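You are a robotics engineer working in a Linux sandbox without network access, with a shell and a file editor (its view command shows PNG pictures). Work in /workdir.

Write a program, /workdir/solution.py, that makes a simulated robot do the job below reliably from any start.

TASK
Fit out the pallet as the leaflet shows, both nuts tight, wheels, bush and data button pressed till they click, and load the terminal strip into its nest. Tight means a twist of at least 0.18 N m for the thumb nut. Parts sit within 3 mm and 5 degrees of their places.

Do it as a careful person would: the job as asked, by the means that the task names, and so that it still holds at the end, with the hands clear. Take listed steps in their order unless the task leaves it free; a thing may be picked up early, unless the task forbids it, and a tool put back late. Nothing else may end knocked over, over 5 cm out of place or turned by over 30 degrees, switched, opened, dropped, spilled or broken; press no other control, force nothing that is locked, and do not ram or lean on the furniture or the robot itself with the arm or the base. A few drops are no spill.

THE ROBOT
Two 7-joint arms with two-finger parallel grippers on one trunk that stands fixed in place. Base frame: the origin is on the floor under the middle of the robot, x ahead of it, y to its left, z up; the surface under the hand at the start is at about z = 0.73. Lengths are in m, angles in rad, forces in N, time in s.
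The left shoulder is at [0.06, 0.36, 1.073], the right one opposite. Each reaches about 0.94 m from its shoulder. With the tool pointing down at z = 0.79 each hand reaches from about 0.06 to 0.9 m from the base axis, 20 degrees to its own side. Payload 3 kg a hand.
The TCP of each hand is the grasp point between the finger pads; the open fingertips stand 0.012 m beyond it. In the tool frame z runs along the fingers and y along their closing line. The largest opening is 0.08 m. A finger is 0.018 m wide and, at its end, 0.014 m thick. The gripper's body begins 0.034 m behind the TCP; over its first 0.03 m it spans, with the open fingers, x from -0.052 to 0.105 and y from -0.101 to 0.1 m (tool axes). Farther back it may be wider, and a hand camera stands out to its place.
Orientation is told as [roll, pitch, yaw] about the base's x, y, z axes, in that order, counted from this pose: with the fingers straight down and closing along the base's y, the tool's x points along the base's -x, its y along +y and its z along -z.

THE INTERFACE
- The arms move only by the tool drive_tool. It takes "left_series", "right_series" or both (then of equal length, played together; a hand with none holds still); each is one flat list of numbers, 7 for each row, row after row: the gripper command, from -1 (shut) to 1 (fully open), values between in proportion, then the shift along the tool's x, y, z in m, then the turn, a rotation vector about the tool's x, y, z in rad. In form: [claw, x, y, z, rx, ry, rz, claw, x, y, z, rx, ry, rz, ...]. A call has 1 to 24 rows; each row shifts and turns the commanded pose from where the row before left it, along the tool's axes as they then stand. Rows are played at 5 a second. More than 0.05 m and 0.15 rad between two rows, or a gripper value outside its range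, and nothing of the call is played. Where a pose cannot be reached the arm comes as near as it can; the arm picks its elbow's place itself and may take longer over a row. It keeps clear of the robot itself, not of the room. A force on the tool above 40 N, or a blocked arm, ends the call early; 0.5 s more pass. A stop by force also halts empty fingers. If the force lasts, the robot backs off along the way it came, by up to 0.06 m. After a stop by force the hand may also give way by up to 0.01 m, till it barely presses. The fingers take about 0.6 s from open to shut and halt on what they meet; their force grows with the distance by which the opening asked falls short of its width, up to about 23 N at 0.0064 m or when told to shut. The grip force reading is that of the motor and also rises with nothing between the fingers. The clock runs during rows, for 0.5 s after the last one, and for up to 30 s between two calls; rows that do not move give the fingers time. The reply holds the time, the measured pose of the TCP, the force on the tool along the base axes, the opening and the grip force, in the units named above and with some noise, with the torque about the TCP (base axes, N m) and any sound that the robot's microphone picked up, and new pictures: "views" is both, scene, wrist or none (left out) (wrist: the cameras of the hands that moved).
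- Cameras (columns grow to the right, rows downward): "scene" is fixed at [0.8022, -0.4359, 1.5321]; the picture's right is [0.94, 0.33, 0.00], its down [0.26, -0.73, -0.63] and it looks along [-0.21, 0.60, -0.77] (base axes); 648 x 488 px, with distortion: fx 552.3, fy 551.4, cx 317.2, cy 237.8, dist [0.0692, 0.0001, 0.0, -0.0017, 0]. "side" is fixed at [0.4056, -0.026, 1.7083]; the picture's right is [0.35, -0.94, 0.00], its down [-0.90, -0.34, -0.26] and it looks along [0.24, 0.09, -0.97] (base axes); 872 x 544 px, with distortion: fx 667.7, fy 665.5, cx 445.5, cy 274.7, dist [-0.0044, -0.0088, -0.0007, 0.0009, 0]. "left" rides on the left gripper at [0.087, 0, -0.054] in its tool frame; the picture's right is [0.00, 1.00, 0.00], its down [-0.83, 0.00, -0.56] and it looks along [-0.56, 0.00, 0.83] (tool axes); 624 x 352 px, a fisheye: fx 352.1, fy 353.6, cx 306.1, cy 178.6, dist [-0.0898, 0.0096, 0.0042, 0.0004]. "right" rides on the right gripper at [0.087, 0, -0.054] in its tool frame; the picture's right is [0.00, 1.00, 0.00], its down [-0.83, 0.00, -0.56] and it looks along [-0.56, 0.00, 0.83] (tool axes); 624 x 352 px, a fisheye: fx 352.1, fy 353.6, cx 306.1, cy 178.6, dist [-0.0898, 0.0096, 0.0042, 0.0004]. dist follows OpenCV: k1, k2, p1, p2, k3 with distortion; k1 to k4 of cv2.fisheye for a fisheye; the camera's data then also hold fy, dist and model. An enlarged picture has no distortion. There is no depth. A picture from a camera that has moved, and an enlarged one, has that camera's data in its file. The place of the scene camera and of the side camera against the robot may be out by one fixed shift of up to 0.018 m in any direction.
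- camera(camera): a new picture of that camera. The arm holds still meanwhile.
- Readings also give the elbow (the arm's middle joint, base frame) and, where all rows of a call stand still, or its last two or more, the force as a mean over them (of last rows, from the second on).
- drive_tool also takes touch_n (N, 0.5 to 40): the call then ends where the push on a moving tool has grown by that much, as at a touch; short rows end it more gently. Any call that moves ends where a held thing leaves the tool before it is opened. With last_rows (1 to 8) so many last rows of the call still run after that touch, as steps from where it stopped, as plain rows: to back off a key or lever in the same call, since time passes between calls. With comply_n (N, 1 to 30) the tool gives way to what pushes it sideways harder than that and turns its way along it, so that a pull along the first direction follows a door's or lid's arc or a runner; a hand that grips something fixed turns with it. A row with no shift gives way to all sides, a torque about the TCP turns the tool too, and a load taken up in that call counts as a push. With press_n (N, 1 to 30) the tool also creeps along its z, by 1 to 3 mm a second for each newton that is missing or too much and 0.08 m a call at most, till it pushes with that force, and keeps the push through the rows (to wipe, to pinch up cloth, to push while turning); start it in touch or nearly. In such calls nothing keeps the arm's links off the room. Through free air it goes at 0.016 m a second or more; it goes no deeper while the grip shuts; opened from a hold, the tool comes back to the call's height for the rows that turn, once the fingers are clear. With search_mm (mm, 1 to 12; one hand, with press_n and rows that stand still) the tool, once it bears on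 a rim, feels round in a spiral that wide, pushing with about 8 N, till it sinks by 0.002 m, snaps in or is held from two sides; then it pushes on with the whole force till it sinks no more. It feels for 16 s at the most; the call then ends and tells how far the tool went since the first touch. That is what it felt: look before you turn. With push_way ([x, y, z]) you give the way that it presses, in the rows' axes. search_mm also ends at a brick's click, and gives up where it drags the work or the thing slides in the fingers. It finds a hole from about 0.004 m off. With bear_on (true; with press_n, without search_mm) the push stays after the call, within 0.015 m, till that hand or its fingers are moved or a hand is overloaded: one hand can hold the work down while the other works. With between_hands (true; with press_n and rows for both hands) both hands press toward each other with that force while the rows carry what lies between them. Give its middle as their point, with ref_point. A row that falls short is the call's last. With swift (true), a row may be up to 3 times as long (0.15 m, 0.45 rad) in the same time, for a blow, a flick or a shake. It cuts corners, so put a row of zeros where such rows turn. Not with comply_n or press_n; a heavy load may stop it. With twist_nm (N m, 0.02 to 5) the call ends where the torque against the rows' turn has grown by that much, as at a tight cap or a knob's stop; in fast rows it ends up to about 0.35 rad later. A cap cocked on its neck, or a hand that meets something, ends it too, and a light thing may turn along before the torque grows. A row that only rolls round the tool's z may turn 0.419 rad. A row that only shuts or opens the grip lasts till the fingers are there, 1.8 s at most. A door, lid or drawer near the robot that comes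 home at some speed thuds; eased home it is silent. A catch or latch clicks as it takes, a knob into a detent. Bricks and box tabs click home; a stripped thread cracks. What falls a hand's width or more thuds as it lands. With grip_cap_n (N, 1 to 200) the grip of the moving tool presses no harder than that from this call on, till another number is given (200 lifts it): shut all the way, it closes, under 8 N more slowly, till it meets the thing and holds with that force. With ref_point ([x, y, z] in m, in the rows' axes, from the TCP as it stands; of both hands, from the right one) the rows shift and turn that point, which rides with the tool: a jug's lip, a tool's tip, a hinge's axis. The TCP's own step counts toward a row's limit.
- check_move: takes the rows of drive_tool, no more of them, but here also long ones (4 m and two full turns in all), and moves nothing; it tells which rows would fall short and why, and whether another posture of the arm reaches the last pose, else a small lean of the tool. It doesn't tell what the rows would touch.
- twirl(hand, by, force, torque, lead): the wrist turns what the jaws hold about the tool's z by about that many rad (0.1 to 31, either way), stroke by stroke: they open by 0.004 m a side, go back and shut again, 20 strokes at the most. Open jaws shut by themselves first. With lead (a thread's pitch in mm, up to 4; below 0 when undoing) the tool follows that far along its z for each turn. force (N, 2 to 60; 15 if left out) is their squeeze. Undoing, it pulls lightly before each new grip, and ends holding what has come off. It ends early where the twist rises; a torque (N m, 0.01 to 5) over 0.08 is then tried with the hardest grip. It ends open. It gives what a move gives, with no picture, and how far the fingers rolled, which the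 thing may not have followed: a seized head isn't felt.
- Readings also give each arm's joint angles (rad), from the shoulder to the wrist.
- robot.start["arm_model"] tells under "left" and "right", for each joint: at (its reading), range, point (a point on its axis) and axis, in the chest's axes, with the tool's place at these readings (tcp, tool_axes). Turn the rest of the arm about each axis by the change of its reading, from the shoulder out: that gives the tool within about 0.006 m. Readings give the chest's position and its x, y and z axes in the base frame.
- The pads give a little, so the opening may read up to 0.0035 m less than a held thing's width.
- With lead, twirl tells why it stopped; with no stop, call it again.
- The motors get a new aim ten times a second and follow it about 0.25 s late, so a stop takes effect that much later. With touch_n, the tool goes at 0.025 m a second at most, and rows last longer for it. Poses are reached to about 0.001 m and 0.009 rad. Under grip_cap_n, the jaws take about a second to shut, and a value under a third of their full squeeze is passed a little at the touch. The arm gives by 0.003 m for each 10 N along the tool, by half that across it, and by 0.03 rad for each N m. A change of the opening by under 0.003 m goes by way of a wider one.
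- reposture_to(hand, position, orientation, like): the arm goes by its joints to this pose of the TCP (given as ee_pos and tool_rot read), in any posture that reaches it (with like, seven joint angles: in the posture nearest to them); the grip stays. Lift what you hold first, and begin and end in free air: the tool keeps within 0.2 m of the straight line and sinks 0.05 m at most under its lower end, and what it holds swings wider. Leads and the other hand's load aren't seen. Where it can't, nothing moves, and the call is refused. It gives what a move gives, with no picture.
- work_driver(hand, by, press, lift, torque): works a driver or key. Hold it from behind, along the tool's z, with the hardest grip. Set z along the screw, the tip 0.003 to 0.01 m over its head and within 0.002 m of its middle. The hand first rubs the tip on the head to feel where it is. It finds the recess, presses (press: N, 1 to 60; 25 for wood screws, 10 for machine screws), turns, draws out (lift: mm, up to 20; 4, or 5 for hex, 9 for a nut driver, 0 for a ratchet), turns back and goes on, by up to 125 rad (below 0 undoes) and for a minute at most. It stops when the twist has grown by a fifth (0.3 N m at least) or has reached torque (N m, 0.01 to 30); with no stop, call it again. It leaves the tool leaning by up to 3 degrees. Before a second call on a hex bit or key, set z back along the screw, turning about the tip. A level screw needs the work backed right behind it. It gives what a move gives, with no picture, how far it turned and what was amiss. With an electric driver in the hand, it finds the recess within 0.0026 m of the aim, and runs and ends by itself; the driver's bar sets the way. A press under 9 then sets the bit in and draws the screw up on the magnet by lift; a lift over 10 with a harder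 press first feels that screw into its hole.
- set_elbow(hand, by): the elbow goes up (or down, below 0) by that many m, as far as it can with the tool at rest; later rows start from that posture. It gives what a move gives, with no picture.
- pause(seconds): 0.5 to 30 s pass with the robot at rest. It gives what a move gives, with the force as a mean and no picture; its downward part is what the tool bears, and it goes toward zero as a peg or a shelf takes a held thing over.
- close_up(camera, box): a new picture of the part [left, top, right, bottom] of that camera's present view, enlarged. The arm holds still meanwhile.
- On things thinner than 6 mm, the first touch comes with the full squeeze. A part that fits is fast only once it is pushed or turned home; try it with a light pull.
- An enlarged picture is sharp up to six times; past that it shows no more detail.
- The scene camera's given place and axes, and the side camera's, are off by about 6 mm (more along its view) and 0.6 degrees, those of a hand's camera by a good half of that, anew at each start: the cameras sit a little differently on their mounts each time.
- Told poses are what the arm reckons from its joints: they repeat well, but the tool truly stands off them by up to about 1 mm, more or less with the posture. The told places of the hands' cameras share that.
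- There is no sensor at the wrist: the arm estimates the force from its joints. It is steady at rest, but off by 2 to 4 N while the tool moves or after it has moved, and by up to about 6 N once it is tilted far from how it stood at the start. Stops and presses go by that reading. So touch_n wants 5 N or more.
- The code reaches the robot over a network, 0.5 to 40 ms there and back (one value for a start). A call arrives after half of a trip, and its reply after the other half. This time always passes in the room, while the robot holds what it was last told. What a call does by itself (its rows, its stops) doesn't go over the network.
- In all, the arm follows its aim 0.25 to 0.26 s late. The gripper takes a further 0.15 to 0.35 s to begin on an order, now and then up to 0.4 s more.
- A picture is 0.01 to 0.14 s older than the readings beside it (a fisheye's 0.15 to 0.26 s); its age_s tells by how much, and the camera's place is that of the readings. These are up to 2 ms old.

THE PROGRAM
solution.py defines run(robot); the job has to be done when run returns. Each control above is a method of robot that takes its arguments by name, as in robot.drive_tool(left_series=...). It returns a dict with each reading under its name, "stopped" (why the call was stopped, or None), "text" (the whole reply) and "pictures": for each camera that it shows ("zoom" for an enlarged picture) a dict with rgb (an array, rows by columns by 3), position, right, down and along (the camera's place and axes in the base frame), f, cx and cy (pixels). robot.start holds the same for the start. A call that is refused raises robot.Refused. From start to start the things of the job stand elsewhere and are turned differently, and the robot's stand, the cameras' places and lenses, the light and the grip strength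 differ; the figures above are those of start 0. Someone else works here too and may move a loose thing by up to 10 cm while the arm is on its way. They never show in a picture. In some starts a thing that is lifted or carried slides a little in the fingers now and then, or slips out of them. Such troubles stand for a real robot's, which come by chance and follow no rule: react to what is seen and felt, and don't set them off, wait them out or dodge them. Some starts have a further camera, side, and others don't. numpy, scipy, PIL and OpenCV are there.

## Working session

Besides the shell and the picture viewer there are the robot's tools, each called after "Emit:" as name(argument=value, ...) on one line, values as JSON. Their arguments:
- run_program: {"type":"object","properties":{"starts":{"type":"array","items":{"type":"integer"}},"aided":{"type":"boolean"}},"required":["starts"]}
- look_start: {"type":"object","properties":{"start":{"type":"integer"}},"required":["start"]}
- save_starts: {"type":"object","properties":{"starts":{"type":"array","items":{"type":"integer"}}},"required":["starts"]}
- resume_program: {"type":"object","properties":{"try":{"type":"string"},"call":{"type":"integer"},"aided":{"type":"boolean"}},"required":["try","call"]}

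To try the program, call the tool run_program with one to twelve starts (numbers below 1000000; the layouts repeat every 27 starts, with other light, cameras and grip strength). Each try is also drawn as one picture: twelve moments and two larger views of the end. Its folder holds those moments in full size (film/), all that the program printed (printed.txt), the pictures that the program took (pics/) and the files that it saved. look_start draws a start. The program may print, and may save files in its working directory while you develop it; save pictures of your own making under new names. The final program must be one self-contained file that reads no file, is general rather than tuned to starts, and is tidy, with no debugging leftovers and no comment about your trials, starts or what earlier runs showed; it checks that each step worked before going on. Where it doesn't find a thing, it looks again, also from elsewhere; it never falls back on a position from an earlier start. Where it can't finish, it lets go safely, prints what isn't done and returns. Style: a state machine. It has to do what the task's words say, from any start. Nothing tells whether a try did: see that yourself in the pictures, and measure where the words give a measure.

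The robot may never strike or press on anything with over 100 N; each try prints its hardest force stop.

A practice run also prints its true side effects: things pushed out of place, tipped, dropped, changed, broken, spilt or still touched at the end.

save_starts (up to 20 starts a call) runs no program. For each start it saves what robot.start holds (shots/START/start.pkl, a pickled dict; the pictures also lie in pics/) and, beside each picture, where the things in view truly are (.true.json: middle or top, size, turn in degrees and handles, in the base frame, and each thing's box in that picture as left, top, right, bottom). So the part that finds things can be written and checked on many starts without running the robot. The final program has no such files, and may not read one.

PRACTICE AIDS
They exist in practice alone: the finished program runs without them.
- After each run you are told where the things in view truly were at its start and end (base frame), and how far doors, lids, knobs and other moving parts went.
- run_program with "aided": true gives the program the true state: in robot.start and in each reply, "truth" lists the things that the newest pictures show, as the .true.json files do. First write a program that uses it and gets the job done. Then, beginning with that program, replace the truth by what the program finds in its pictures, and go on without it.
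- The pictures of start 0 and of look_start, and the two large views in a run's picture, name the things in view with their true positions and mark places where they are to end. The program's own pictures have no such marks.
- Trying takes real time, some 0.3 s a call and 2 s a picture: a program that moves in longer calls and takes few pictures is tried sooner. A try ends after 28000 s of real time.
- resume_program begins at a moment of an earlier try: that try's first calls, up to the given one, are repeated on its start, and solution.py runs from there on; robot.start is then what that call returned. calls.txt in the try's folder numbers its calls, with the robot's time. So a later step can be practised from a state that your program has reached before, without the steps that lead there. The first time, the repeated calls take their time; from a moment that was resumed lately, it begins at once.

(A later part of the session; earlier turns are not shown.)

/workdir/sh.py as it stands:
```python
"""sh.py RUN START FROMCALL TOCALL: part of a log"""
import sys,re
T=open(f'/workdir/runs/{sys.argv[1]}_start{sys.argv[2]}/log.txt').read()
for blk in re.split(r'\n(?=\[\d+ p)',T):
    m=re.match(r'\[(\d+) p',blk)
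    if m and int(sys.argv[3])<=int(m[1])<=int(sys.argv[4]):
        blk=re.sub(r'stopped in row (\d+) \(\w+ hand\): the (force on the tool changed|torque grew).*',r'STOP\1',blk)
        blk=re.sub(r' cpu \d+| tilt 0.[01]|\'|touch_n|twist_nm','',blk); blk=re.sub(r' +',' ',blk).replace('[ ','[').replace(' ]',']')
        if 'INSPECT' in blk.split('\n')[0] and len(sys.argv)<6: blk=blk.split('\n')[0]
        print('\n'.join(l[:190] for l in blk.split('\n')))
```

```bash
cd /workdir && cat src/g_planning.py
```

```text
# ---------------------------------------------------------------- planning grips and ways

PAD_POINT, PAD_TIP, PAD_HALF = 6, 12.5, 9  # mm: the point of the pad that takes a part, its end, its half width
PICK_PLAYS, RELEASE_PLAY = (5, 2), 2.5     # mm between each open finger and the part
PRESS_OPENING = 10                         # mm: leaves room for a post between the fingertips
LEAST_SPARE_REACH = 0.012
ROLL_MARGIN = 0.45
RELAY_COST = 5


def box_skin(low, high, spacing):
    """Points on the faces of a box given in mm."""
    lines = [np.linspace(a, b, math.ceil((b - a) / spacing) + 1) for a, b in zip(low, high)]
    grid = np.stack(np.meshgrid(*lines), -1).reshape(-1, 3)
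    return grid[((grid == low) | (grid == high)).any(1)] * MM


# The hand's body, the box on its back, the camera with its bracket, and the last link, in the tool frame.
HAND_SKIN = np.vstack([box_skin((-20, -101, -90), (20, 101, -34), 14), box_skin((-52, -42, -95), (-24, 42, -42), 14),
                       box_skin((20, -15, -95), (75, 15, -66), 15), box_skin((70, -24, -72), (98, 24, -49), 14),
                       box_skin((80, -24, -100), (112, 24, -74), 16), box_skin((-40, -40, -230), (40, 40, -100), 40)])
WRIST_SKIN = 0.07 * unit(np.array([p for p in itertools.product((-1, 0, 1), repeat=3) if any(p)], float))


@cache
def finger_skin(width, play):
    """The room that the fingers take between holding that width and standing off it by play."""
    one = np.vstack([box_skin((-half, width / 2, near), (half, width / 2 + play + thickness, far), 4 if far > 10 else 7)
                     for near, far, thickness, half in FINGER_SECTIONS])
    return np.vstack([one, one * [1, -1, 1]])


def carried(poses, points):
    """The points of the tool frame for each of many poses."""
    return points @ poses[:, :3, :3].transpose(0, 2, 1) + poses[:, None, :3, 3]


def pose_costs(arm, poses, terrain, fingers):
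    """How awkward each tool pose is; infinite if it is out of reach or would hit something."""
    spare, roll, wrist = arm.posture(poses)
    low, high = arm.roll_range
    slant = np.abs(poses[:, 2, 1])
    possible = (spare > LEAST_SPARE_REACH) & (roll > low + ROLL_MARGIN) & (roll < high - ROLL_MARGIN) & (slant < 0.5)
    costs = np.where(possible & (poses[:, 2, 2] < -0.45),
                     60 * np.maximum(0.035 - spare, 0) + 0.25 * np.abs(roll) + 5 * slant, np.inf)
    left = np.flatnonzero(np.isfinite(costs))
    body = np.minimum(terrain.gap(carried(poses[left], HAND_SKIN), 7), terrain.gap(wrist[left, None] + WRIST_SKIN, 7))
    costs[left] += np.where(body < 3 * MM, np.inf, np.maximum(1.5 - body / 0.01, 0))
    left = np.flatnonzero(np.isfinite(costs))
    points = carried(poses[left], fingers)
    for margin, penalty in ((1, np.inf), (3, 2), (6, 0.7)):
        costs[left] += np.where(terrain.gap(points, margin) < 0.4 * MM, penalty, 0)
    return costs


@dataclass
class Grip:
    """The tool's pose in a part's frame, and the width in mm that it then holds."""
    tool: np.ndarray
    width: float
    cost: float = 0.0
    onset: np.ndarray = None  # the tool's pose as it shuts, if that tips the part
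    firm: bool = True         # good enough to fit the part with


def pad_depth(lean):
    """How far in mm the lowest corner of a leaning finger lies under its pad's point."""
    return (PAD_TIP - PAD_POINT) * math.cos(lean) + PAD_HALF * abs(math.sin(lean))


def grip_pose(point, yaw, lean):
    """The tool's pose that has its pad's point at that point, given in mm."""
    rotation = tool_rotation(yaw, lean)
    return pose((np.array(point) - PAD_POINT * rotation[:, 2]) * MM, rotation)


def plain_grips(kind):
    """Grips across a part. Those that lean far serve where it lies on its side."""
    leans = {sign * lean for lean in (0, 10, 20, 30, 35, 40, 45, 50, 55, 60, 70, 80, 90) for sign in (-1, 1)}
    shifts = {NEST: (0, -20, 20, -40, 40), STRIP: (0, -12, 12)}.get(kind, (0,))
    sides = [(yaw, kind.width) for yaw in ((90, -90) if kind.spins == 1 else (90,))] + [(0, 26)] * (kind is FLAG)
    for (yaw, width), lean, shift, lift in itertools.product(sides, sorted(leans), shifts, (0, 2.5)):
        if abs(lean) > 30 and (kind is NEST or shift):
            continue
        toward_hand = unit(square_to(-tool_rotation(yaw * DEG, lean * DEG)[:, 2], UP))
        when_lying = max(0, pad_depth((90 - abs(lean)) * DEG) + 1.3 - kind.width / 2) if abs(lean) >= 30 else 0
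        for offset in {0, when_lying}:
            point = offset * toward_hand + [0, shift, kind.floor + 2 + pad_depth(lean * DEG) + lift]
            cost = abs(lean) / 12 + abs(shift) / 25 + lift / 2 + offset / 2 + 3 * (width != kind.width)
            yield Grip(grip_pose(point, yaw * DEG, lean * DEG), width, cost)


def reaching_grips(kind):
    """Grips that get at the strip or the nest where no plain one does: tipped over, or by a wall of the pocket."""
    if kind is STRIP:
        choices = [(0, 30, 0.5, tip) for tip in (-12, 12)]
    else:
        choices = [(x, width, 3, tip * np.sign(x)) for x, width in ((-25.25, 5.5), (18.25, 19.5)) for tip in (0, 6, 11)]
    for (x, width, floor, tip), yaw, shift, lean in itertools.product(choices, (90, -90), (0, -22, 22), (0, -15, 15)):
        if kind is STRIP or not lean:
            tool = grip_pose((x, shift, floor + pad_depth(lean * DEG)), yaw * DEG, lean * DEG)
            pivot = pose(np.array([x - np.sign(tip) * width / 2 * (kind is NEST), 0, floor]) * MM)
            onset = pivot @ pose(rotation=about_y(tip * DEG)) @ inverse(pivot) @ tool
            yield Grip(tool, width, 4 + abs(tip) / 5 + abs(shift) / 22 + abs(lean) / 12, onset, firm=False)


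def lengthwise_grips(kind):
    """Grips from end to end of a round part that lies on its side."""
    heights = kind.shape.skin[:, 2] / MM
    point = [max(0, pad_depth(0) + 1.3 - kind.width / 2), 0, (heights.max() + heights.min()) / 2]
    for side in (-1, 1):
        tool = pose(np.array(point) * MM, about_y(90 * DEG)) @ grip_pose((0, 0, 0), side * 90 * DEG, 0)
        yield Grip(tool, np.ptp(heights), 5, firm=False)


@cache
def grips_of(kind):
    """The ways to hold a part, the plainest first."""
    others = lengthwise_grips(kind) if kind.spins == ROUND else reaching_grips(kind) if kind is not FLAG else ()
    return sorted([*plain_grips(kind), *others], key=lambda grip: grip.cost)


def spun(kind, poses):
    """Each of the poses in all the turns that leave the part looking the same."""
    spins = np.array([pose(rotation=about_z(2 * math.pi * index / kind.spins)) for index in range(kind.spins)])
    return (np.array(poses)[:, None] @ spins).reshape(-1, 4, 4)


def alike(kind, a, b):
    """Whether two poses of a part would do equally well or badly."""
    if kind.spins != ROUND:
        return turn_between(spun(kind, [a]), b).min() < 0.1
    return angle_between(a[:3, 2], b[:3, 2]) < 0.1 and (distance(a, b) < 0.05 or a[2, 2] < 0.5)


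def turn_between(poses, other):
    return np.arccos(np.clip(((poses[:, :3, :3] * other[:3, :3]).sum((1, 2)) - 1) / 2, -1, 1))


@dataclass
class Move:
    """One arm takes a part with a grip and brings it to a target: its seat or a free spot."""
    arm: Arm
    part: Part
    grip: Grip
    pick: np.ndarray
    target: np.ndarray
    cost: float
    play: float
    seat: Seat = None


class Planner:
    """Chooses arms, grips and places. The more doubt, the more it strays from its first choice."""

    def __init__(self, arms, bench):
        self.arms, self.bench = arms, bench
        self.doubt = 0.0
        self.failed = []  # tool poses that could not be got to
        self.play = PICK_PLAYS[0]
        self.chance = np.random.default_rng(0)

    def best(self, arm, poses, terrain, fingers, turned_from, extra=0.0):
        """The cost and the index of the best of some tool poses."""
        costs = pose_costs(arm, poses, terrain, fingers) + extra + 0.5 * turn_between(poses, turned_from)
        costs += self.doubt * self.chance.random(len(costs))
        for failed in self.failed:
            costs += 8 * ((np.linalg.norm(poses[:, :3, 3] - failed[:3, 3], axis=1) < 0.012) & (turn_between(poses, failed) < 0.35))
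        return costs.min(), costs.argmin()

    def allows(self, arm, tool, width):
        """Whether the arm can let go of something that wide at that pose."""
        return np.isfinite(pose_costs(arm, tool[None], self.bench.terrain(), finger_skin(width, RELEASE_PLAY))[0])

    def placing(self, arm, kind, grip, terrain, targets, turned_from):
        """The cost of bringing a held part to the best of the (pose, cost) targets, and that pose."""
        poses = spun(kind, [where for where, _ in targets])
        cost, index = self.best(arm, poses @ grip.tool, terrain, finger_skin(grip.width, RELEASE_PLAY), turned_from,
                                np.repeat([cost for _, cost in targets], kind.spins))
        return cost, poses[index]

    def moving(self, part, targets, terrain, seat=None):
        """The best way to take the part to one of the targets in one grip, or None."""
        best, poses = None, spun(part.kind, [part.pose])
        for grip, arm in itertools.product(grips_of(part.kind), self.arms):
            if not targets or (best and grip.cost >= best.cost):
                break
            if seat and not grip.firm:
                continue
            picks = poses @ (grip.tool if grip.onset is None else grip.onset)
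            cost, index = self.best(arm, picks, terrain, finger_skin(grip.width, self.play), arm.aim)
            cost += grip.cost + 0.6 * (distance(arm.aim, arm.home) < 0.02)
            if cost < (best.cost if best else np.inf):
                more, target = self.placing(arm, part.kind, grip, terrain, targets, picks[index])
                if cost + more < (best.cost if best else np.inf):
                    best = Move(arm, part, grip, picks[index], target, cost + more, self.play, seat)
        return best

    def fitting(self, part, seat, terrain):
        return self.moving(part, [(seat.on(self.bench.pallet), 0)], terrain, seat)

    def free_spots(self, part, rotations, keep_clear=()):
        """Poses at which the part could stand on the board with room round it, each with a cost."""
        bench, spots = self.bench, []
        terrain = bench.terrain(part, keep_clear)
        grid = apply(bench.board, np.array(list(itertools.product(range(-105, 106, 21), range(-280, 281, 28), [0]))) * MM)
        far = np.max([np.linalg.norm((grid - arm.shoulder)[:, :2], axis=1) for arm in self.arms], 0)
        for rotation in rotations:
            skin = part.kind.shape.skin @ rotation.T
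            points = grid[:, None] + skin
            cramped = sum(penalty * (terrain.under(points, margin).max(1) > BOARD_TOP + MM)
                          for margin, penalty in ((8, 100), (18, 2), (30, 1)))
            costs = cramped + 100 * (terrain.under(points, -8).min(1) < BOARD_TOP - MM) + 8 * np.maximum(far - 0.72, 0)
            costs = costs + np.linalg.norm(grid - part.pose[:3, 3], axis=1)
            spots += [(pose(grid[index] - skin[:, 2].min() * UP, rotation), costs[index])
                      for index in np.argsort(costs)[:30] if costs[index] < 100]
        return spots

    def upright_spots(self, part, keep_clear=()):
        if part.kind in (DOWEL, FLAG):
            return self.empty_holders(part)
        yaws = (0,) if part.kind.spins == ROUND else np.arange(0, 360 / part.kind.spins, 45)
        return self.free_spots(part, [about_z(yaw * DEG) for yaw in yaws], keep_clear)

    def empty_holders(self, part):
        taken = [other.pose for other in self.bench.loose if other is not part]
        return [(where, 0) for kind, where in self.bench.holders()
                if kind is part.kind and all(distance(where, other) > 0.012 for other in taken)
                ] + [(part.pose, -1)] * self.bench.in_holder(part)

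    def stopovers(self, part, keep_clear):
        """Lists of targets for a part that cannot go to its seat at once, the most helpful list first."""
        yield self.upright_spots(part, keep_clear)
        turns = [about_z(yaw * DEG) for yaw in range(0, 360, 30)]
        if part.kind.rights_itself and part.tilt > 30 * DEG:
            tilt = about_x(part.kind.rights_itself * DEG)
            yield [(where, cost + 2) for where, cost in self.free_spots(part, [t @ tilt for t in turns], keep_clear)[::3]]
        if part.tilt > 40 * DEG:
            on_side = about_x(90 * DEG) if part.kind.spins == ROUND else about_y(90 * DEG)
            yield [(where, cost + 5) for where, cost in self.free_spots(part, [t @ on_side for t in turns], keep_clear)[::3]]

    def relaying(self, part, seat, terrain, keep_clear=(), may_chain=True):
        """A move to a free spot from which the part gets on to the seat, if there is one; or None."""
        for spots in itertools.islice(self.stopovers(part, keep_clear), 3 if may_chain else 2):
            for _ in range(8):
                move = self.moving(part, spots, terrain)
                if not move:
                    break
                there = Part(part.kind, levelled(move.target))
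                onward = seat and (self.fitting(there, seat, terrain) or may_chain and there.tilt > 40 * DEG
                                   and self.relaying(there, seat, terrain, may_chain=False))
                if onward or not seat:
                    move.cost += RELAY_COST + (onward.cost if onward else 0)
                    return move
                spots = [(where, cost) for where, cost in spots if not alike(part.kind, where, move.target)]
        return None

    def fetching(self, part, seat, keep_clear=()):
        """The first move of the best way to get the part into the seat or, with no seat, out of the way."""
        terrain = self.bench.terrain(part)
        for self.play in PICK_PLAYS:
            moves = [seat and self.fitting(part, seat, terrain)]
            if not moves[0] or moves[0].cost > RELAY_COST + 3:
                moves.append(self.relaying(part, seat, terrain, keep_clear))
            if any(moves):
                break
        self.play = PICK_PLAYS[0]
        return min(filter(None, moves), key=lambda move: move.cost, default=None)

    def pairing(self, parts, seats):
        """Pairs of part and seat that make the least work in all, the easiest first."""
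        costs = np.zeros((len(parts), len(seats)))
        for row, part in enumerate(parts if costs.size > 1 else []):
            terrain = self.bench.terrain(part)
            moves = (self.fitting(part, seat, terrain) for seat in seats)
            costs[row] = [min(move.cost if move else np.inf, RELAY_COST + 6) for move in moves]
        pairs = sorted(zip(*linear_sum_assignment(costs)), key=lambda pair: costs[pair])
        return [(parts[row], seats[column]) for row, column in pairs]

    def pressing(self, seat):
        """The arm and the tool's pose that put the fingertips on top of the part in a seat."""
        top = raised(seat.on(self.bench.pallet), seat.kind.shape.skin[:, 2].max())[:3, 3]
        choices = list(itertools.product(range(0, 360, 15), (0, -12, 12, -24, 24)))
        poses = np.array([pose(top, tool_rotation(yaw * DEG, lean * DEG)) @ pose((-np.sign(lean) * PAD_HALF * MM, 0, -PAD_TIP * MM))
                          for yaw, lean in choices])
        terrain, extra = self.bench.terrain(seat), np.abs(choices)[:, 1] / 12
        (cost, index), arm = min(((self.best(arm, poses, terrain, finger_skin(PRESS_OPENING, 0), arm.aim, extra), arm)
                                  for arm in self.arms), key=lambda choice: choice[0])
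        if not np.isfinite(cost):
            raise Mishap(f"no finger gets at the top of the {seat.kind.name}")
        return arm, poses[index]

    def viewpoint(self, arm, point, reach, turn_by):
        """A pose from which the arm's camera sees the point, as near to that distance and turn as may be."""
        choices = list(itertools.product((1, 1.15, 1.3), (1, 0.7, 0.4, 0), (0, 10, 20, 30)))
        poses = np.array([arm.looking_at(point, reach * farther, tool_rotation(arm.bearing(point) + turn_by * share, lean * DEG))
                          for farther, share, lean in choices])
        extra = np.array([5 * farther - 4 * share + lean / 20 for farther, share, lean in choices])
        costs = pose_costs(arm, poses, self.bench.terrain(), finger_skin(80, 0)) + extra
        return poses[costs.argmin()] if np.isfinite(costs.min()) else None

    def pallet_pull(self, spare):
        """How far the pallet has to come nearer for all its seats to be reached with that much to spare."""
        def reached(seat, pallet):
            point, lean = seat.on(pallet)[:3, 3], {NUT: 0, NEST: 3, STRIP: 3}.get(seat.kind, 18) * DEG
            return any(arm.posture(pose(point, tool_rotation(arm.bearing(point), share * lean))[None])[0] > spare
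                       for arm in self.arms for share in (0, 1))

        pulls = np.arange(0, 0.1, 0.005)
        return next((pull for pull in pulls if all(reached(seat, shifted(self.bench.pallet, [-pull, 0, 0]))
                                                   for seat in self.bench.seats)), pulls[-1])

    def post_grip(self, arm):
        """A grip on the pallet's front post on the arm's own side that leaves room for the other hand."""
        pallet, (x, y) = self.bench.pallet, POSTS[2]
        choices = list(itertools.product(range(60, 121, 15), (0, 10, 20, 30)))
        poses = np.array([pallet @ grip_pose((x, y * arm.side, 3 + pad_depth(lean * DEG)), -arm.side * yaw * DEG, lean * DEG)
                          for yaw, lean in choices])
        own_side = (arm.side * carried(inverse(pallet) @ poses, HAND_SKIN)[..., 1]).min(1) > 0.012
        terrain = Terrain([thing for thing in self.bench.things() if thing[0] is not PALLET])
        extra = np.where(own_side, [abs(yaw - 90) / 20 + lean / 30 for yaw, lean in choices], np.inf)
        cost, index = self.best(arm, poses, terrain, finger_skin(8, 8), arm.aim, extra)
        return poses[index] if np.isfinite(cost) else None


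def route(arm, goal, terrain, load=None):
    """Waypoints to the goal that lift the hand and its load, given as points in the tool frame, over all things."""
    fine = arm.way(goal, np.linspace(0, 1, 9))
    swept = sum(np.linalg.norm(difference(a, b)[3:]) for a, b in zip(fine, fine[1:]))
    count = max(1, math.ceil(max(distance(arm.aim, goal) / (0.85 * LONGEST_SHIFT), swept / (0.95 * LONGEST_TURN))))
    fine = arm.way(goal, np.linspace(0, 1, 3 * count + 1))
    points = np.vstack([HAND_SKIN, finger_skin(round(arm.opening / MM / 4) * 4, 10), *([] if load is None else [load])])
    heights = fine[:, 2, 3] + np.maximum(0.012 - terrain.gap(carried(fine, points), 7), 0)
    heights = np.minimum(np.maximum.accumulate(heights), np.maximum.accumulate(heights[::-1])[::-1])
    lifts = [(heights - fine[:, 2, 3])[max(index - 2, 0):index + 3].max() for index in range(0, len(fine), 3)]
    waypoints = [raised(waypoint, lift) for waypoint, lift in zip(fine[::3], lifts)]
    return waypoints[int(lifts[0] < MM):] + [goal] * int(lifts[-1] > 0)
```

```bash
cd /workdir && python sh.py 026 20 125 170 x | cut -c1-230 | head -90; cat ik.py; cat tail.py
```

```text
[125 p39] 188s INSERT
 [127] l {: 6} [779.1 -18.4 788.8] F[0.1 -0.3 0.8] Tz -0.03 op 7.3 STOP4
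 [128] l {press_n: 9, search_mm: 3} [778.8 -18.2 780.2] F[-0.2 0.8 1.4] Tz -0.03 op 7.3 the left tool went since the first touch: [-0.0001, 0.0001, -0.0084] | stopped in row 2 (left hand): i
[130 p39] 196s CHECK
 p40 measure_pallet: [760.5 10.3 757.6] yaw 1.0 0.91
 p40 measure_seated: dowel 0.86 [0.2 -0. 0.] [0.3 0.2 0.]
[131 p40] 196s CHOOSE
 nest [830.6 216. 748.] yaw 0.2 left -> (0, 0) cost 4.3 w 56.0 play 5 lean 0/0
[131 p40] 196s APPROACH
 p41 look_again: 0.92 [-0.3 -1. 0.2] [0.1 -0. 0.1]
[134 p41] 200s GRASP
 [136] l {: 9} [830.3 255. 755.] F[0.6 0.4 -0.1] Tz -0.07 op 65.8 
[138 p41] 206s CARRY
 [139] l {} [799.3 164.3 810.5] F[-0.8 -3.2 0.6] Tz -0.27 op 1.7 stopped in row 5 (left hand): the held thing left the tool; the commanded pose is now the measured one
 MISHAP the left arm was stopped in row 5 (left hand): the held thing left the tool; the commanded pose is now the measured one
[139 p41] 208s RECOVER
[141 p41] 211s INSPECT
 p42 measure_pallet: [760.4 11. 757.7] yaw 1.0 0.91
 p42 measure_seated: dowel 0.85 [-0.1 0.1 -0.3] [-0.5 -0.2 -0.]
 p42 measure_seated: dowel 0.78 [-0.2 0. -0.5] [-0.7 -0.1 -0.]
[144 p42] 214s SURVEY
 p45 identify: nest 0.90 [810. 172.5 747.9] yaw 2.7 from [810.6 173.3]
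 p46 identify: thumb nut 0.87 [594.7 73.6 739.8] yaw 0.0 from [595. 75.7]
 p47 identify: thumb nut 0.65 [770.9 -179.5 750.1] yaw 0.0 from [776. -190.3]
 p48 identify: wheel 0.95 [632.3 183.1 746.2] yaw 0.0 from [633. 180.7]
 p49 identify: wheel 0.92 [644. 37.1 746.2] yaw 0.0 from [645. 32.7]
 p50 identify: wheel 0.96 [657.9 98.3 746.2] yaw 0.0 from [658. 94.7]
 p51 identify: wheel 0.96 [902.7 365.6 735.9] yaw 0.0 from [897. 362.7]
 p53 identify: terminal strip 0.54 [783.1 -307.4 746.5] tilt 9.6 yaw 48.7 from [781.6 -309.6]
 p54 identify: thumb nut 0.93 [770.1 -180.2 750.] yaw 0.0 from [774.7 -184.9]
 p55 identify: data button 0.86 [603.5 -228.1 744.] yaw 0.0 from [602.7 -226.9]
 p56 identify: bush 0.80 [677.3 -344.7 738.8] tilt 90.0 yaw 152.4 from [672.7 -342.9]
 [164] l {} [421.7 394.8 1029.3] F[0.5 -1.2 0.2] Tz -0.02 op 79.5 the left forearm leant on something, up to 16 N | stopped in row 7 (left hand): the arm was blocked (forearm on something ou
 MISHAP the left arm was stopped in row 7 (left hand): the arm was blocked (forearm on something outside); the commanded pose is now the measured one
[164 p56] 238s RECOVER
[164 p56] 238s INSPECT
 [165] l {} [580. 202. 959.8] F[-0.1 -1. -0.1] Tz -0.16 op 79.5 the left forearm leant on something, up to 11 N
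 p57 measure_pallet: [760.4 11.1 757.6] yaw 1.0 0.91
 p57 measure_seated: dowel 0.78 [-0.2 0.1 -0.1] [-0.4 -0.1 -0.]
 p57 measure_seated: dowel 0.86 [0. -0.1 -0.1] [-0.3 0.2 -0.]
[167 p57] 243s SURVEY
 p60 identify: nest 0.89 [810.2 172.7 748.1] yaw 2.7 from [810.9 173.4]
 p61 identify: thumb nut 0.87 [595. 73.7 739.8] yaw 0.0 from [594.4 75.9]
 p62 identify: thumb nut 0.69 [771.1 -179.5 750.3] yaw 0.0 from [775.4 -190.1]
 p63 identify: wheel 0.95 [632.5 183.3 746.4] yaw 0.0 from [633.4 180.9]
 p64 identify: wheel 0.97 [657.9 98.3 746.3] yaw 0.0 from [658.4 94.9]
 p65 identify: wheel 0.88 [903.3 365.9 735.9] yaw 0.0 from [897.4 362.9]
 p66 identify: wheel 0.94 [644.1 37.1 746.4] yaw 0.0 from [644.4 32.9]
 p68 identify: terminal strip 0.55 [783.2 -307.4 746.3] tilt 9.6 yaw -131.3 from [780.1 -308.9]
 p69 identify: thumb nut 0.92 [770. -180.2 750.1] yaw 0.0 from [774.2 -184.2]
 p70 identify: data button 0.86 [603.6 -228. 744.] yaw 0.0 from [603.2 -227.2]
 p71 identify: bush 0.80 [677.3 -344.6 738.8] tilt 90.0 yaw 152.9 from [673.2 -343.2]
 [187] l {} [449.6 343.2 1031.4] F[-0.2 -0.4 -0.5] Tz 0.03 op 79.5 the left forearm leant on something, up to 27 N | stopped in row 5 (left hand): the arm was blocked; the commanded pose is 
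 MISHAP the left arm was stopped in row 5 (left hand): the arm was blocked; the commanded pose is now the measured one
"""offline model of the arm's IK"""
import numpy as np,cv2
from scipy.spatial.transform import Rotation as Ro
def rod(v): return cv2.Rodrigues(np.asarray(v,float))[0]
CH=np.array([0,0,1.073])
def fk(m,q):
    R=np.eye(3); t=np.zeros(3); P=[];A=[]
    for i in range(7):
        p=R@np.array(m['point'][i])+t; a=R@np.array(m['axis'][i]); a/=np.linalg.norm(a); P.append(p);A.append(a)
        Ri=rod(a*(q[i]-m['at'][i])); R=Ri@R; t=Ri@(t-p)+p
    T=np.eye(4); T[:3,3]=R@np.array(m['tcp'])+t+CH; T[:3,:3]=Ro.from_matrix(R@np.array(m['tool_axes']).T).as_matrix()
    return T,np.array(P)+CH,np.array(A)
def step(m,q,G,W=None,it=4,pull=0,rest=None):
    W=np.ones(7) if W is None else W
    for _ in range(it):
        T,P,A=fk(m,q); J=np.vstack([np.cross(A,T[:3,3]-P).T,A.T])
        e=np.r_[G[:3,3]-T[:3,3],Ro.from_matrix(G[:3,:3]@T[:3,:3].T).as_rotvec()]
        Jp=(J*W).T@np.linalg.inv((J*W)@J.T+1e-6*np.eye(6))
        q=q+Jp@e
        if pull: q=q+(np.eye(7)-Jp@J)@(pull*(rest-q))
    return q
if __name__=='__main__':
    import pickle
    np.set_printoptions(precision=2,suppress=True,linewidth=200)
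    M,data=pickle.load(open('runs/025_start7/data.pkl','rb'))
    Q={h:np.array(M[h]['at']) for h in M}; errs=[]
    for h,rows,q1,el,pos,rot in data:
        q=Q[h].copy()
        if rows is not None:
            T=fk(M[h],q)[0]
            for r in np.reshape(rows,(-1,7)):
                for k in range(2):
                    D=np.eye(4); D[:3,3]=r[1:4]*(k+1)/2; D[:3,:3]=rod(r[4:]*(k+1)/2); q=step(M[h],q,T@D,it=2)
                T=T@D
            errs.append((q[2]-q1[2],q1[2]-Q[h][2]))
        Q[h]=np.array(q1)
    errs=np.array(errs); print(errs.std(0),np.abs(errs).max(0)); print(errs[:30].T)


# ---- development logging (not part of the final program)
import time as _time, pickle as _pickle, traceback as _tb
np.set_printoptions(precision=1, suppress=True, linewidth=220)
_log = open('log.txt', 'w'); _rec = open('rec.pkl', 'wb')
_S = dict(calls=0, t=0.0, pics=0, job=None, truth=[], ey=0)
def L(*a): print(*a, file=_log, flush=True)
def P(p): return f"{p[:3,3]*1e3} tilt {angle_between(p[:3,2],UP)/DEG:.1f} yaw {yaw_of(p)/DEG:.1f}"
class _Robot:
    def __init__(s, r): s.r = r; s.start = r.start; s.Refused = r.Refused
    def __getattr__(s, name):
        def call(**kw):
            _S['calls'] += 1
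            rep = getattr(s.r, name)(**kw)
            _S['t'] = rep.get('time_s', _S['t'])
            if rep.get('pictures'): _S['pics'] += 1
            if rep.get('truth'): _S['truth'] = rep['truth']
            if 'left_elbow' in rep: _S['ey'] = max(_S['ey'], rep['left_elbow'][1])
            if name == 'set_elbow': L(f"    [{_S['calls']}] ELBOW {kw['hand']} {np.array(_S['el'][kw['hand']])*100} -> {np.array(rep[kw['hand']+'_elbow'])*100}")
            if 'left_elbow' in rep: _S['el'] = {h: rep[h+'_elbow'] for h in HANDS}
            if name == 'drive_tool':
                h = 'left' if 'left_series' in kw else 'right'
                extra = [x for x in rep['text'].split('\n') if not re.match(r'(time_s|left_|right_|chest|truth|left joints|right joints|stops so far)', x.strip())]
                opts = {k: v for k, v in kw.items() if 'series' not in k and k not in ('push_way', 'grip_cap_n')}
                if opts or extra or abs(np.array(rep[h+'_wrist_force'])).max() > 7:
                    L(f"    [{_S['calls']}] {h[0]} {opts} {np.array(rep[h+'_ee_pos'])*1e3} F{np.array(rep[h+'_wrist_force'])} Tz {rep[h+'_ft_torque'][2]} op {rep[h+'_opening']*1e3:.1f}", ' | '.join(x[:110] for x in extra))
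                elif kw[h+'_series'][1:6] == [0]*5 and len(kw[h+'_series']) == 7 and kw[h+'_series'][6]: _S.setdefault('rip', []).append((rep[h+'_opening']*1e3, rep[h+'_ft_torque'][2], rep[h+'_finger_force']))
            return rep
        return call
def _wrap_state(name):
    f = getattr(Job, name)
    def g(self):
        L(f"[{_S['calls']} p{_S['pics']}] {_S['t']:.0f}s cpu {_time.process_time():.0f} {name.upper()}")
        try: r = f(self)
        except Mishap as e: L('  MISHAP', e); raise
        m = self.move
        if name == 'choose' and r is State.APPROACH:
            ln = lambda p: angle_between(p[:3, 2], -UP) / DEG
            L(f"  {m.part.kind.name} {P(m.part.pose)} {m.arm.hand} -> {m.seat.at if m.seat else 'spot '+P(m.target)} cost {m.cost:.1f} w {m.grip.width:.1f} play {m.play} lean {ln(m.pick):.0f}/{ln(m.target@m.grip.tool):.0f}")
        if name == 'survey':
            for p in self.bench.loose: L('  ', p.kind.name, P(p.pose), f'{p.score:.2f}')
        if name in ('find_kit', 'survey', 'calibrate', 'pull_pallet'):
            b = self.bench; L('  board', P(b.board), 'pallet', P(b.pallet), 'leaflet', P(b.leaflet))
        if name == 'calibrate':
            for a in self.arms: L('  corr', a.correction[:3, 3] * 1e3, turn_vector(a.correction[:3, :3]) / DEG)
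        if name == 'carry' and r is State.INSERT: L('  target', P(m.target), 'tool z goal %.1f' % ((m.target @ inverse(self.held))[2, 3] * 1e3))
        return r
    setattr(Job, name, g)
for _s in State:
    if _s is not State.END: _wrap_state(_s.name.lower())
def _plain(x):
    b = _S['job'].bench
    if isinstance(x, Arm): return ('arm', x.hand)
    if isinstance(x, Kind): return ('kind', x.name)
    if isinstance(x, Part): return ('part', x.kind.name, x.pose, x.score, b.loose.index(x) if x in b.loose else -1)
    if isinstance(x, Seat): return ('seat', b.seats.index(x))
    if isinstance(x, Bench): return ('bench',)
    if isinstance(x, (View, Terrain)): return (type(x).__name__,)
    if isinstance(x, Shape): return ('shape', next((k.name for k in LEAFLET_ORDER if k.shape is x), '?'))
    if isinstance(x, (list, tuple)): return ('list', [_plain(y) for y in x])
    return ('value', x)
def _snapshot():
    j = _S['job']; b = j.bench
    return dict(board=b.board, pallet=b.pallet, leaflet=b.leaflet, loose=[(p.kind.name, p.pose, p.score) for p in b.loose],
                seats=[(s.filled, s.done, s.height) for s in b.seats], corr={a.hand: a.correction for a in j.arms}, mount={a.hand: a.mount for a in j.arms},
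                readings={k: v for k, v in j.readings.items() if k.startswith(HANDS)}, call=_S['calls'], pics=_S['pics'])
def _wrap(name, show):
    f = globals()[name]
    def g(*a, **k):
        snap, args = _snapshot(), [_plain(x) for x in a]
        try: r = f(*a, **k)
        except Mishap: _pickle.dump((name, snap, args, None), _rec); _rec.flush(); raise
        _pickle.dump((name, snap, args, _plain(r)), _rec); _rec.flush()
        L(f"  p{_S['pics']} {name}:", show(r, *a, **k)); return r
    globals()[name] = g
def _d(a, b): d = difference(a, b); return f"{d[:3]*1e3} {d[3:]/DEG}"
_wrap('look_again', lambda r, arm, b, part: f"{r.score:.2f} {_d(matched(r.kind, r.pose, part.pose), part.pose)}")
_wrap('identify', lambda r, kind, spot, *a, **k: f"{kind.name} {r[1]:.2f} {P(r[0])} from {spot[:2,3]*1e3}")
_wrap('measure_seated', lambda r, view, b, seat: f"{seat.kind.name} {r.score:.2f} {_d(matched(r.kind, r.pose, seat.on(b.pallet)), seat.on(b.pallet))}")
_wrap('measure_pallet', lambda r, arm, b, *a: f"{P(b.pallet)} {agreement(PALLET, b.pallet, [r]):.2f}")
_wrap('fingers_slip', lambda r, arm: f"{r} " + ' '.join('%.1f/%.2f' % x[:2] for x in _S['rip']) + ' gf %.1f' % _S.pop('rip')[-1][2])
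def _held(r, arm, kind, held):
    return ('None' if r is None else _d(r, held)) + f' op {arm.opening*1e3:.1f} gf {arm.readings[arm.hand+"_finger_force"]}'
_wrap('measure_held', _held)
def run(robot):
    job = _S['job'] = Job(_Robot(robot))
    try: job.run()
    except Exception: L(_tb.format_exc()); raise
    print(f"t {_S['t']:.0f} calls {_S['calls']} mishaps {len(job.mishaps)} cpu {_time.process_time():.0f} elbow y {_S['ey']:.2f}")
```

```bash
cd /workdir && ls runs/026_start20 runs/026_start20/film | head -50; sed -n 150,170p runs/026_start20/calls.txt | cut -c1-200; grep -n "leant" runs/026_*/log.txt | cut -c1-200 | awk -F: '{print $1}' | uniq -c; grep -n "leant" runs/026_start23/log.txt | cut -c1-220 | head
```

```text
runs/026_start20:
calls.txt
film
film.png
log.txt
pics
printed.txt
rec.pkl
solution.py

runs/026_start20/film:
00_0s.png
01_26s.png
02_49s.png
03_81s.png
04_102s.png
05_130s.png
06_165s.png
07_219s.png
08_273s.png
09_360s.png
10_444s.png
11_529s.png
150 218.8 s close_up
151 220.0 s close_up
152 221.1 s close_up
153 222.3 s close_up
154 223.4 s close_up
155 224.4 s close_up
156 227.4 s drive_tool
157 228.7 s drive_tool
158 228.7 s camera
159 229.0 s close_up
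160 229.9 s close_up
161 231.0 s close_up
162 232.2 s close_up
163 235.8 s drive_tool
164 237.6 s drive_tool
165 240.3 s drive_tool
166 243.3 s drive_tool
167 243.3 s close_up
168 245.4 s drive_tool
169 246.7 s drive_tool
170 246.7 s camera
     17 runs/026_start20/log.txt
     11 runs/026_start23/log.txt
411:    [1270] l {} [779.9 320.5 801.7] F[-0.3 -0.8  0.8] Tz 0.14 op 35.6 the left forearm leant on something, up to 50 N | stopped in row 5 (left hand): the arm was blocked (forearm on something outside); the commanded 
510:    [1367] l {} [683.5 136.3 792.3] F[-4.  -3.2  1.4] Tz 0.25 op 22.4 the left forearm leant on something, up to 115 N | hardest press of base, trunk or arm so far: 63 N | stopped in row 4 (left hand): the arm was bl
514:    [1368] l {} [683.8 123.5 790.8] F[-2.8 -1.5 -0.1] Tz 0.08 op 22.4 the left forearm leant on something, up to 57 N | hardest press of base, trunk or arm so far: 63 N | stopped in row 2 (left hand): the arm was blo
518:    [1369] l {} [686.  139.7 791.7] F[-3.6 -2.1 -1.6] Tz 0.29 op 22.4 the left forearm leant on something, up to 73 N | hardest press of base, trunk or arm so far: 63 N | stopped in row 3 (left hand): the arm was blo
522:    [1370] l {} [685.2 136.5 792.6] F[-2.7 -3.8  1.5] Tz 0.24 op 22.4 the left forearm leant on something, up to 31 N | hardest press of base, trunk or arm so far: 63 N | stopped in row 2 (left hand): the arm was blo
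526:    [1371] l {} [684.5 134.1 793.1] F[-2.9 -2.6  0.1] Tz 0.43 op 22.4 the left forearm leant on something, up to 38 N | hardest press of base, trunk or arm so far: 63 N | stopped in row 2 (left hand): the arm was blo
530:    [1372] l {} [683.4 132.3 793.9] F[-3.2 -2.1  0.1] Tz 0.22 op 22.4 the left forearm leant on something, up to 41 N | hardest press of base, trunk or arm so far: 63 N | stopped in row 2 (left hand): the arm was blo
534:    [1373] l {} [683.8 131.5 794.3] F[-2.9 -2.3  0.3] Tz 0.22 op 22.4 the left forearm leant on something, up to 29 N | hardest press of base, trunk or arm so far: 63 N | stopped in row 1 (left hand): the arm was blo
538:    [1374] l {} [684.1 130.8 794.9] F[-3.3 -2.  -0.1] Tz 0.21 op 22.4 the left forearm leant on something, up to 30 N | hardest press of base, trunk or arm so far: 63 N | stopped in row 1 (left hand): the arm was blo
542:    [1375] l {} [682.  114.7 794.3] F[-4.3 -1.8 -0.2] Tz 0.32 op 22.4 the left forearm leant on something, up to 37 N | hardest press of base, trunk or arm so far: 63 N | stopped in row 2 (left hand): the arm was blo
```

```bash
cd /workdir && cat src/b_shapes.py
```

```text
# ---------------------------------------------------------------- models of the parts

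class Shape:
    """A part as the edges that a camera sees and the solids that hide things. Built in mm."""

    def __init__(self, spacing, roughness=0.3):
        self.spacing, self.roughness = spacing, roughness * MM
        self.edges = np.zeros((0, 4, 3))  # point, tangent and the normals of the two faces
        self.walls = []                   # upright cylinders whose outline is an edge
        self.solids = []                  # (is round, middle, half size)

    def _add_edges(self, points, *directions):
        columns = [points * MM] + [np.broadcast_to(d, points.shape) for d in directions]
        self.edges = np.concatenate([self.edges, np.stack(columns, 1)])
        return self

    def ring(self, radius, z, at=(0, 0), faces=(90, 0)):
        """A level circle; its faces' normals rise by these angles from straight outward."""
        count = max(10, round(2 * math.pi * radius / min(self.spacing, 1.5)))
        angles = np.arange(count) * 2 * math.pi / count
        out = np.c_[np.cos(angles), np.sin(angles), np.zeros(count)]
        normals = [out * math.cos(a * DEG) + UP * math.sin(a * DEG) for a in faces]
        return self._add_edges(out * radius + [*at, z], np.cross(UP, out), *normals)

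    def line(self, start, end, normal_a, normal_b):
        start, end = np.array(start, float), np.array(end, float)
        count = max(3, round(np.linalg.norm(end - start) / self.spacing))
        points = start + np.outer((np.arange(count) + 0.5) / count, end - start)
        return self._add_edges(points, unit(end - start), normal_a, normal_b)

    def recess(self, middle, half, z):
        """The rim of a rectangular hole in a level face."""
        (x, y), (dx, dy) = middle, half
        for side in (-1, 1):
            self.line((x + side * dx, y - dy, z), (x + side * dx, y + dy, z), UP, UP)
            self.line((x - dx, y + side * dy, z), (x + dx, y + side * dy, z), UP, UP)
        return self

    def solid(self, is_round, middle, half):
        self.solids.append((is_round, np.array(middle) * MM, np.array(half) * MM))
        return self

    def cylinder(self, radius, bottom, top, at=(0, 0)):
        self.walls.append((np.array(at) * MM, radius * MM, bottom * MM, top * MM))
        return self.solid(True, (*at, (bottom + top) / 2), (radius, radius, (top - bottom) / 2))

    def block(self, half_x, half_y, bottom, top, foot=True):
        middle = np.array([0, 0, (bottom + top) / 2])
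        half = np.array([half_x, half_y, (top - bottom) / 2])
        axes = np.eye(3)
        for along, (a, b) in enumerate(((1, 2), (0, 2), (0, 1))):
            for sa, sb in itertools.product((-1, 1), repeat=2):
                if foot or (b == 2 and sb > 0):
                    centre = middle + half * (sa * axes[a] + sb * axes[b])
                    reach = half * axes[along]
                    self.line(centre - reach, centre + reach, sa * axes[a], sb * axes[b])
        return self.solid(False, middle, half)

    def seen_edges(self, eye):
        """Points and tangents of the edges that show from eye, all in the part's frame."""
        sight = eye - self.edges[:, 0]
        facing = np.maximum((sight * self.edges[:, 2]).sum(1), (sight * self.edges[:, 3]).sum(1))
        points, tangents = [self.edges[facing > 0, 0]], [self.edges[facing > 0, 1]]
        for at, radius, bottom, top in self.walls:
            offset = eye[:2] - at
            if np.linalg.norm(offset) > 2 * radius:
                bearing = math.atan2(offset[1], offset[0])
                spread = math.acos(radius / np.linalg.norm(offset))
                count = max(3, round((top - bottom) / (min(self.spacing, 1.5) * MM)))
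                heights = bottom + (np.arange(count) + 0.5) / count * (top - bottom)
                for angle in (bearing - spread, bearing + spread):
                    foot = at + radius * np.array([math.cos(angle), math.sin(angle)])
                    points.append(np.c_[np.tile(foot, (count, 1)), heights])
                    tangents.append(np.tile(UP, (count, 1)))
        points, tangents = np.vstack(points), np.vstack(tangents)
        shown = ~self.hides(points, eye, -0.15 * MM)
        return points[shown], tangents[shown]

    def hides(self, points, eye, margin):
        """Which sight lines from the points to eye cross a solid grown by margin."""
        ray = eye - points
        ray[np.abs(ray) < 1e-9] = 1e-9
        hidden = np.zeros(len(points), bool)
        for is_round, middle, half in self.solids:
            start, size = points - middle, half + margin
            low, high = (-size - start) / ray, (size - start) / ray
            enter = np.maximum(np.minimum(low, high).max(1), 0)
            leave = np.minimum(np.maximum(low, high).min(1), 1)
            if is_round:
                a = (ray[:, :2] ** 2).sum(1)
                b = (ray[:, :2] * start[:, :2]).sum(1)
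                root = np.sqrt(np.maximum(b * b - a * ((start[:, :2] ** 2).sum(1) - size[0] ** 2), 0))
                enter, leave = np.maximum(enter, (-b - root) / a), np.minimum(leave, (root - b) / a)
            hidden |= leave > enter
        return hidden

    def hulls(self):
        """The corner points of each solid."""
        angles = np.arange(24) * 15 * DEG
        circle = np.array([(math.cos(a), math.sin(a), z) for z in (-1, 1) for a in angles])
        cube = np.array(list(itertools.product((-1, 1), repeat=3)))
        return [middle + half * (circle if is_round else cube) for is_round, middle, half in self.solids]

    @cached_property
    def skin(self):
        """Points all round the part."""
        return np.vstack([self.edges[:, 0], *self.hulls()])


# Places on the pallet in mm: x away from the robot, y to its left, z from the plate's top.
PLATE_HALF = (66, 81)
PLATE_THICKNESS = 17
DOWEL_HOLES = ((18.5, 30), (18.5, -30))
STUDS = ((0, 62), (0, -62))
POSTS = ((54, 69), (54, -69), (-54, 69), (-54, -69))
BUSH_HOLE = (-49.1, -26)
BUTTON_HOLE = (49, 0)
FLAG_SLOT = (-50, 24)
POCKET = (-7, 0)


def pallet_shape():
    shape = Shape(3).block(*PLATE_HALF, -PLATE_THICKNESS, 0, foot=False)
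    shape.recess(FLAG_SLOT, (2.43, 13.5), 0).ring(6.5, 0, BUSH_HOLE).ring(5.25, 0, BUTTON_HOLE)
    for at in DOWEL_HOLES:
        shape.ring(4.27, 0, at)
    for at in POSTS:
        shape.cylinder(4, 1.5, 14, at).ring(2.8, 15.2, at).solid(True, (*at, 14.5), (3, 3, 0.6))
    for at in STUDS:
        shape.solid(True, (*at, 15), (3, 3, 15))
    return shape


def nest_shape():
    shape = Shape(2.5).block(28, 76, -8, 8).recess(POCKET, (15.5, 44.5), 8)
    for at in DOWEL_HOLES:
        shape.ring(4.6, 8, at, (90, 90)).ring(4.6, -8, at, (-90, -90))
    for at in STUDS:
        shape.ring(4.15, 8, at, (90, 90)).ring(4.15, -8, at, (-90, -90))
    return shape


def strip_shape():
    shape = Shape(2).block(15, 44, -8, 8)
    for side, index in itertools.product((-1, 1), range(12)):
        shape.ring(1.9, 8.05, (side * 9.85, (index - 5.5) * 7.22), (90, 90))
    return shape


def dowel_shape():
    shape = Shape(1).cylinder(4, -16.6, 16.6)
    for end in (-1, 1):
        shape.ring(2.8, 18 * end, faces=(90 * end, 45 * end)).solid(True, (0, 0, 17.3 * end), (2.8, 2.8, 0.7))
    return shape


def wheel_shape():
    shape = Shape(1).cylinder(13, -5, 5)
    for end in (-1, 1):
        shape.ring(12.85, 5.85 * end, faces=(90 * end, 0)).ring(4.25, 5 * end, faces=(135 * end, 135 * end))
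    return shape


def nut_shape():
    shape = Shape(1, roughness=0.6).cylinder(12.7, -5, 5).cylinder(7, -10, -5)
    shape.ring(12.5, 5).ring(12.5, -5, faces=(-90, 0)).ring(3.4, 5, faces=(90, 90))
    return shape.ring(7, -10, faces=(-90, 0)).ring(3.4, -10, faces=(-90, -90))


def bush_shape():
    shape = Shape(1).cylinder(9, -6, 5).cylinder(6, -14.3, -6)
    shape.ring(8.85, 5.85).ring(9, -6, faces=(-90, 0)).ring(4, 5, faces=(135, 135))
    return shape.ring(5.8, -14.6, faces=(-90, 0))


def button_shape():
    shape = Shape(1).cylinder(12, -5.5, 4).cylinder(5, -13.8, -5.5)
    shape.ring(10.5, 5.5, faces=(90, 45)).ring(12, 4, faces=(45, 0)).ring(12, -5.5, faces=(-90, 0))
    return shape.ring(4.8, -14.1, faces=(-90, 0)).solid(True, (0, 0, 4.7), (10.5, 10.5, 0.8))


def flag_shape():
    return Shape(1).block(2, 13, -15.8, 15.8).recess((0, 0), (0.8, 11.8), 17).solid(False, (0, 0, 0), (0.8, 11.8, 17))


# Places on the kit's board in mm, from the middle of its top.
BOARD_HALF = (130, 310)
BOARD_THICKNESS = 10
DOWEL_HOLDERS = ((-70, 135), (-5, 135))
FLAG_HOLDER = (0, -140)
LEAFLET_HALF_WIDTH, LEAFLET_HEIGHT, LEAFLET_DEPTH = 210, 265, 153


def holders_shape():
    shape = Shape(10)
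    for at, radius, height in (*((at, 9, 12) for at in DOWEL_HOLDERS), ((0, -205), 11, 10), ((0, -270), 10, 10)):
        shape.ring(radius, height, at).solid(True, (*at, height / 2), (radius, radius, height / 2))
    return shape.recess(FLAG_HOLDER, (7, 18), 10).solid(False, (*FLAG_HOLDER, 5), (7, 18, 5))


def board_shape():
    return holders_shape().block(*BOARD_HALF, -BOARD_THICKNESS, 0, foot=False)


def surroundings_shape():
    """Where the hands keep out, seen from the board: the kit to its right and the wall to its left."""
    shape = Shape(1).solid(False, (50, -450, 0), (200, 55, 18)).solid(False, (150, -700, 0), (300, 195, 250))
    return shape.solid(False, (0, 700, 0), (600, 145, 600))


def leaflet_shape():
    """The sloping card, from the middle of its foot; a fine stair stands for its body."""
    shape, half, back, steps = Shape(8), LEAFLET_HALF_WIDTH, LEAFLET_DEPTH, 50
    shape.line((0, -half, 1), (0, half, 1), UP, UP)
    for y in (-half, half):
        shape.line((0, y, 1), (back, y, LEAFLET_HEIGHT), UP, UP)
    for step in range(steps):
        front, top = (step + 1) / steps * back, (step + 1) / steps * LEAFLET_HEIGHT
        shape.solid(False, ((front + back) / 2, 0, top / 2), ((back - front) / 2, half, top / 2))
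    return shape


def hand_shape(opening):
    """A hand in its tool frame, with the fingers that far apart."""
    shape, gap = Shape(1), opening / MM / 2
    for side in (-1, 1):
        for near, far, thickness, half_width in FINGER_SECTIONS:
            shape.solid(False, (0, side * (gap + thickness / 2), (near + far) / 2),
                        (half_width, thickness / 2, (far - near) / 2))
    return shape


# A finger along the tool's z: from, to, thickness and half width in mm.
FINGER_SECTIONS = ((4, 12.5, 14, 9), (-12, 4, 17, 9.5), (-22, -12, 22, 10.5), (-34, -22, 27, 11))
```

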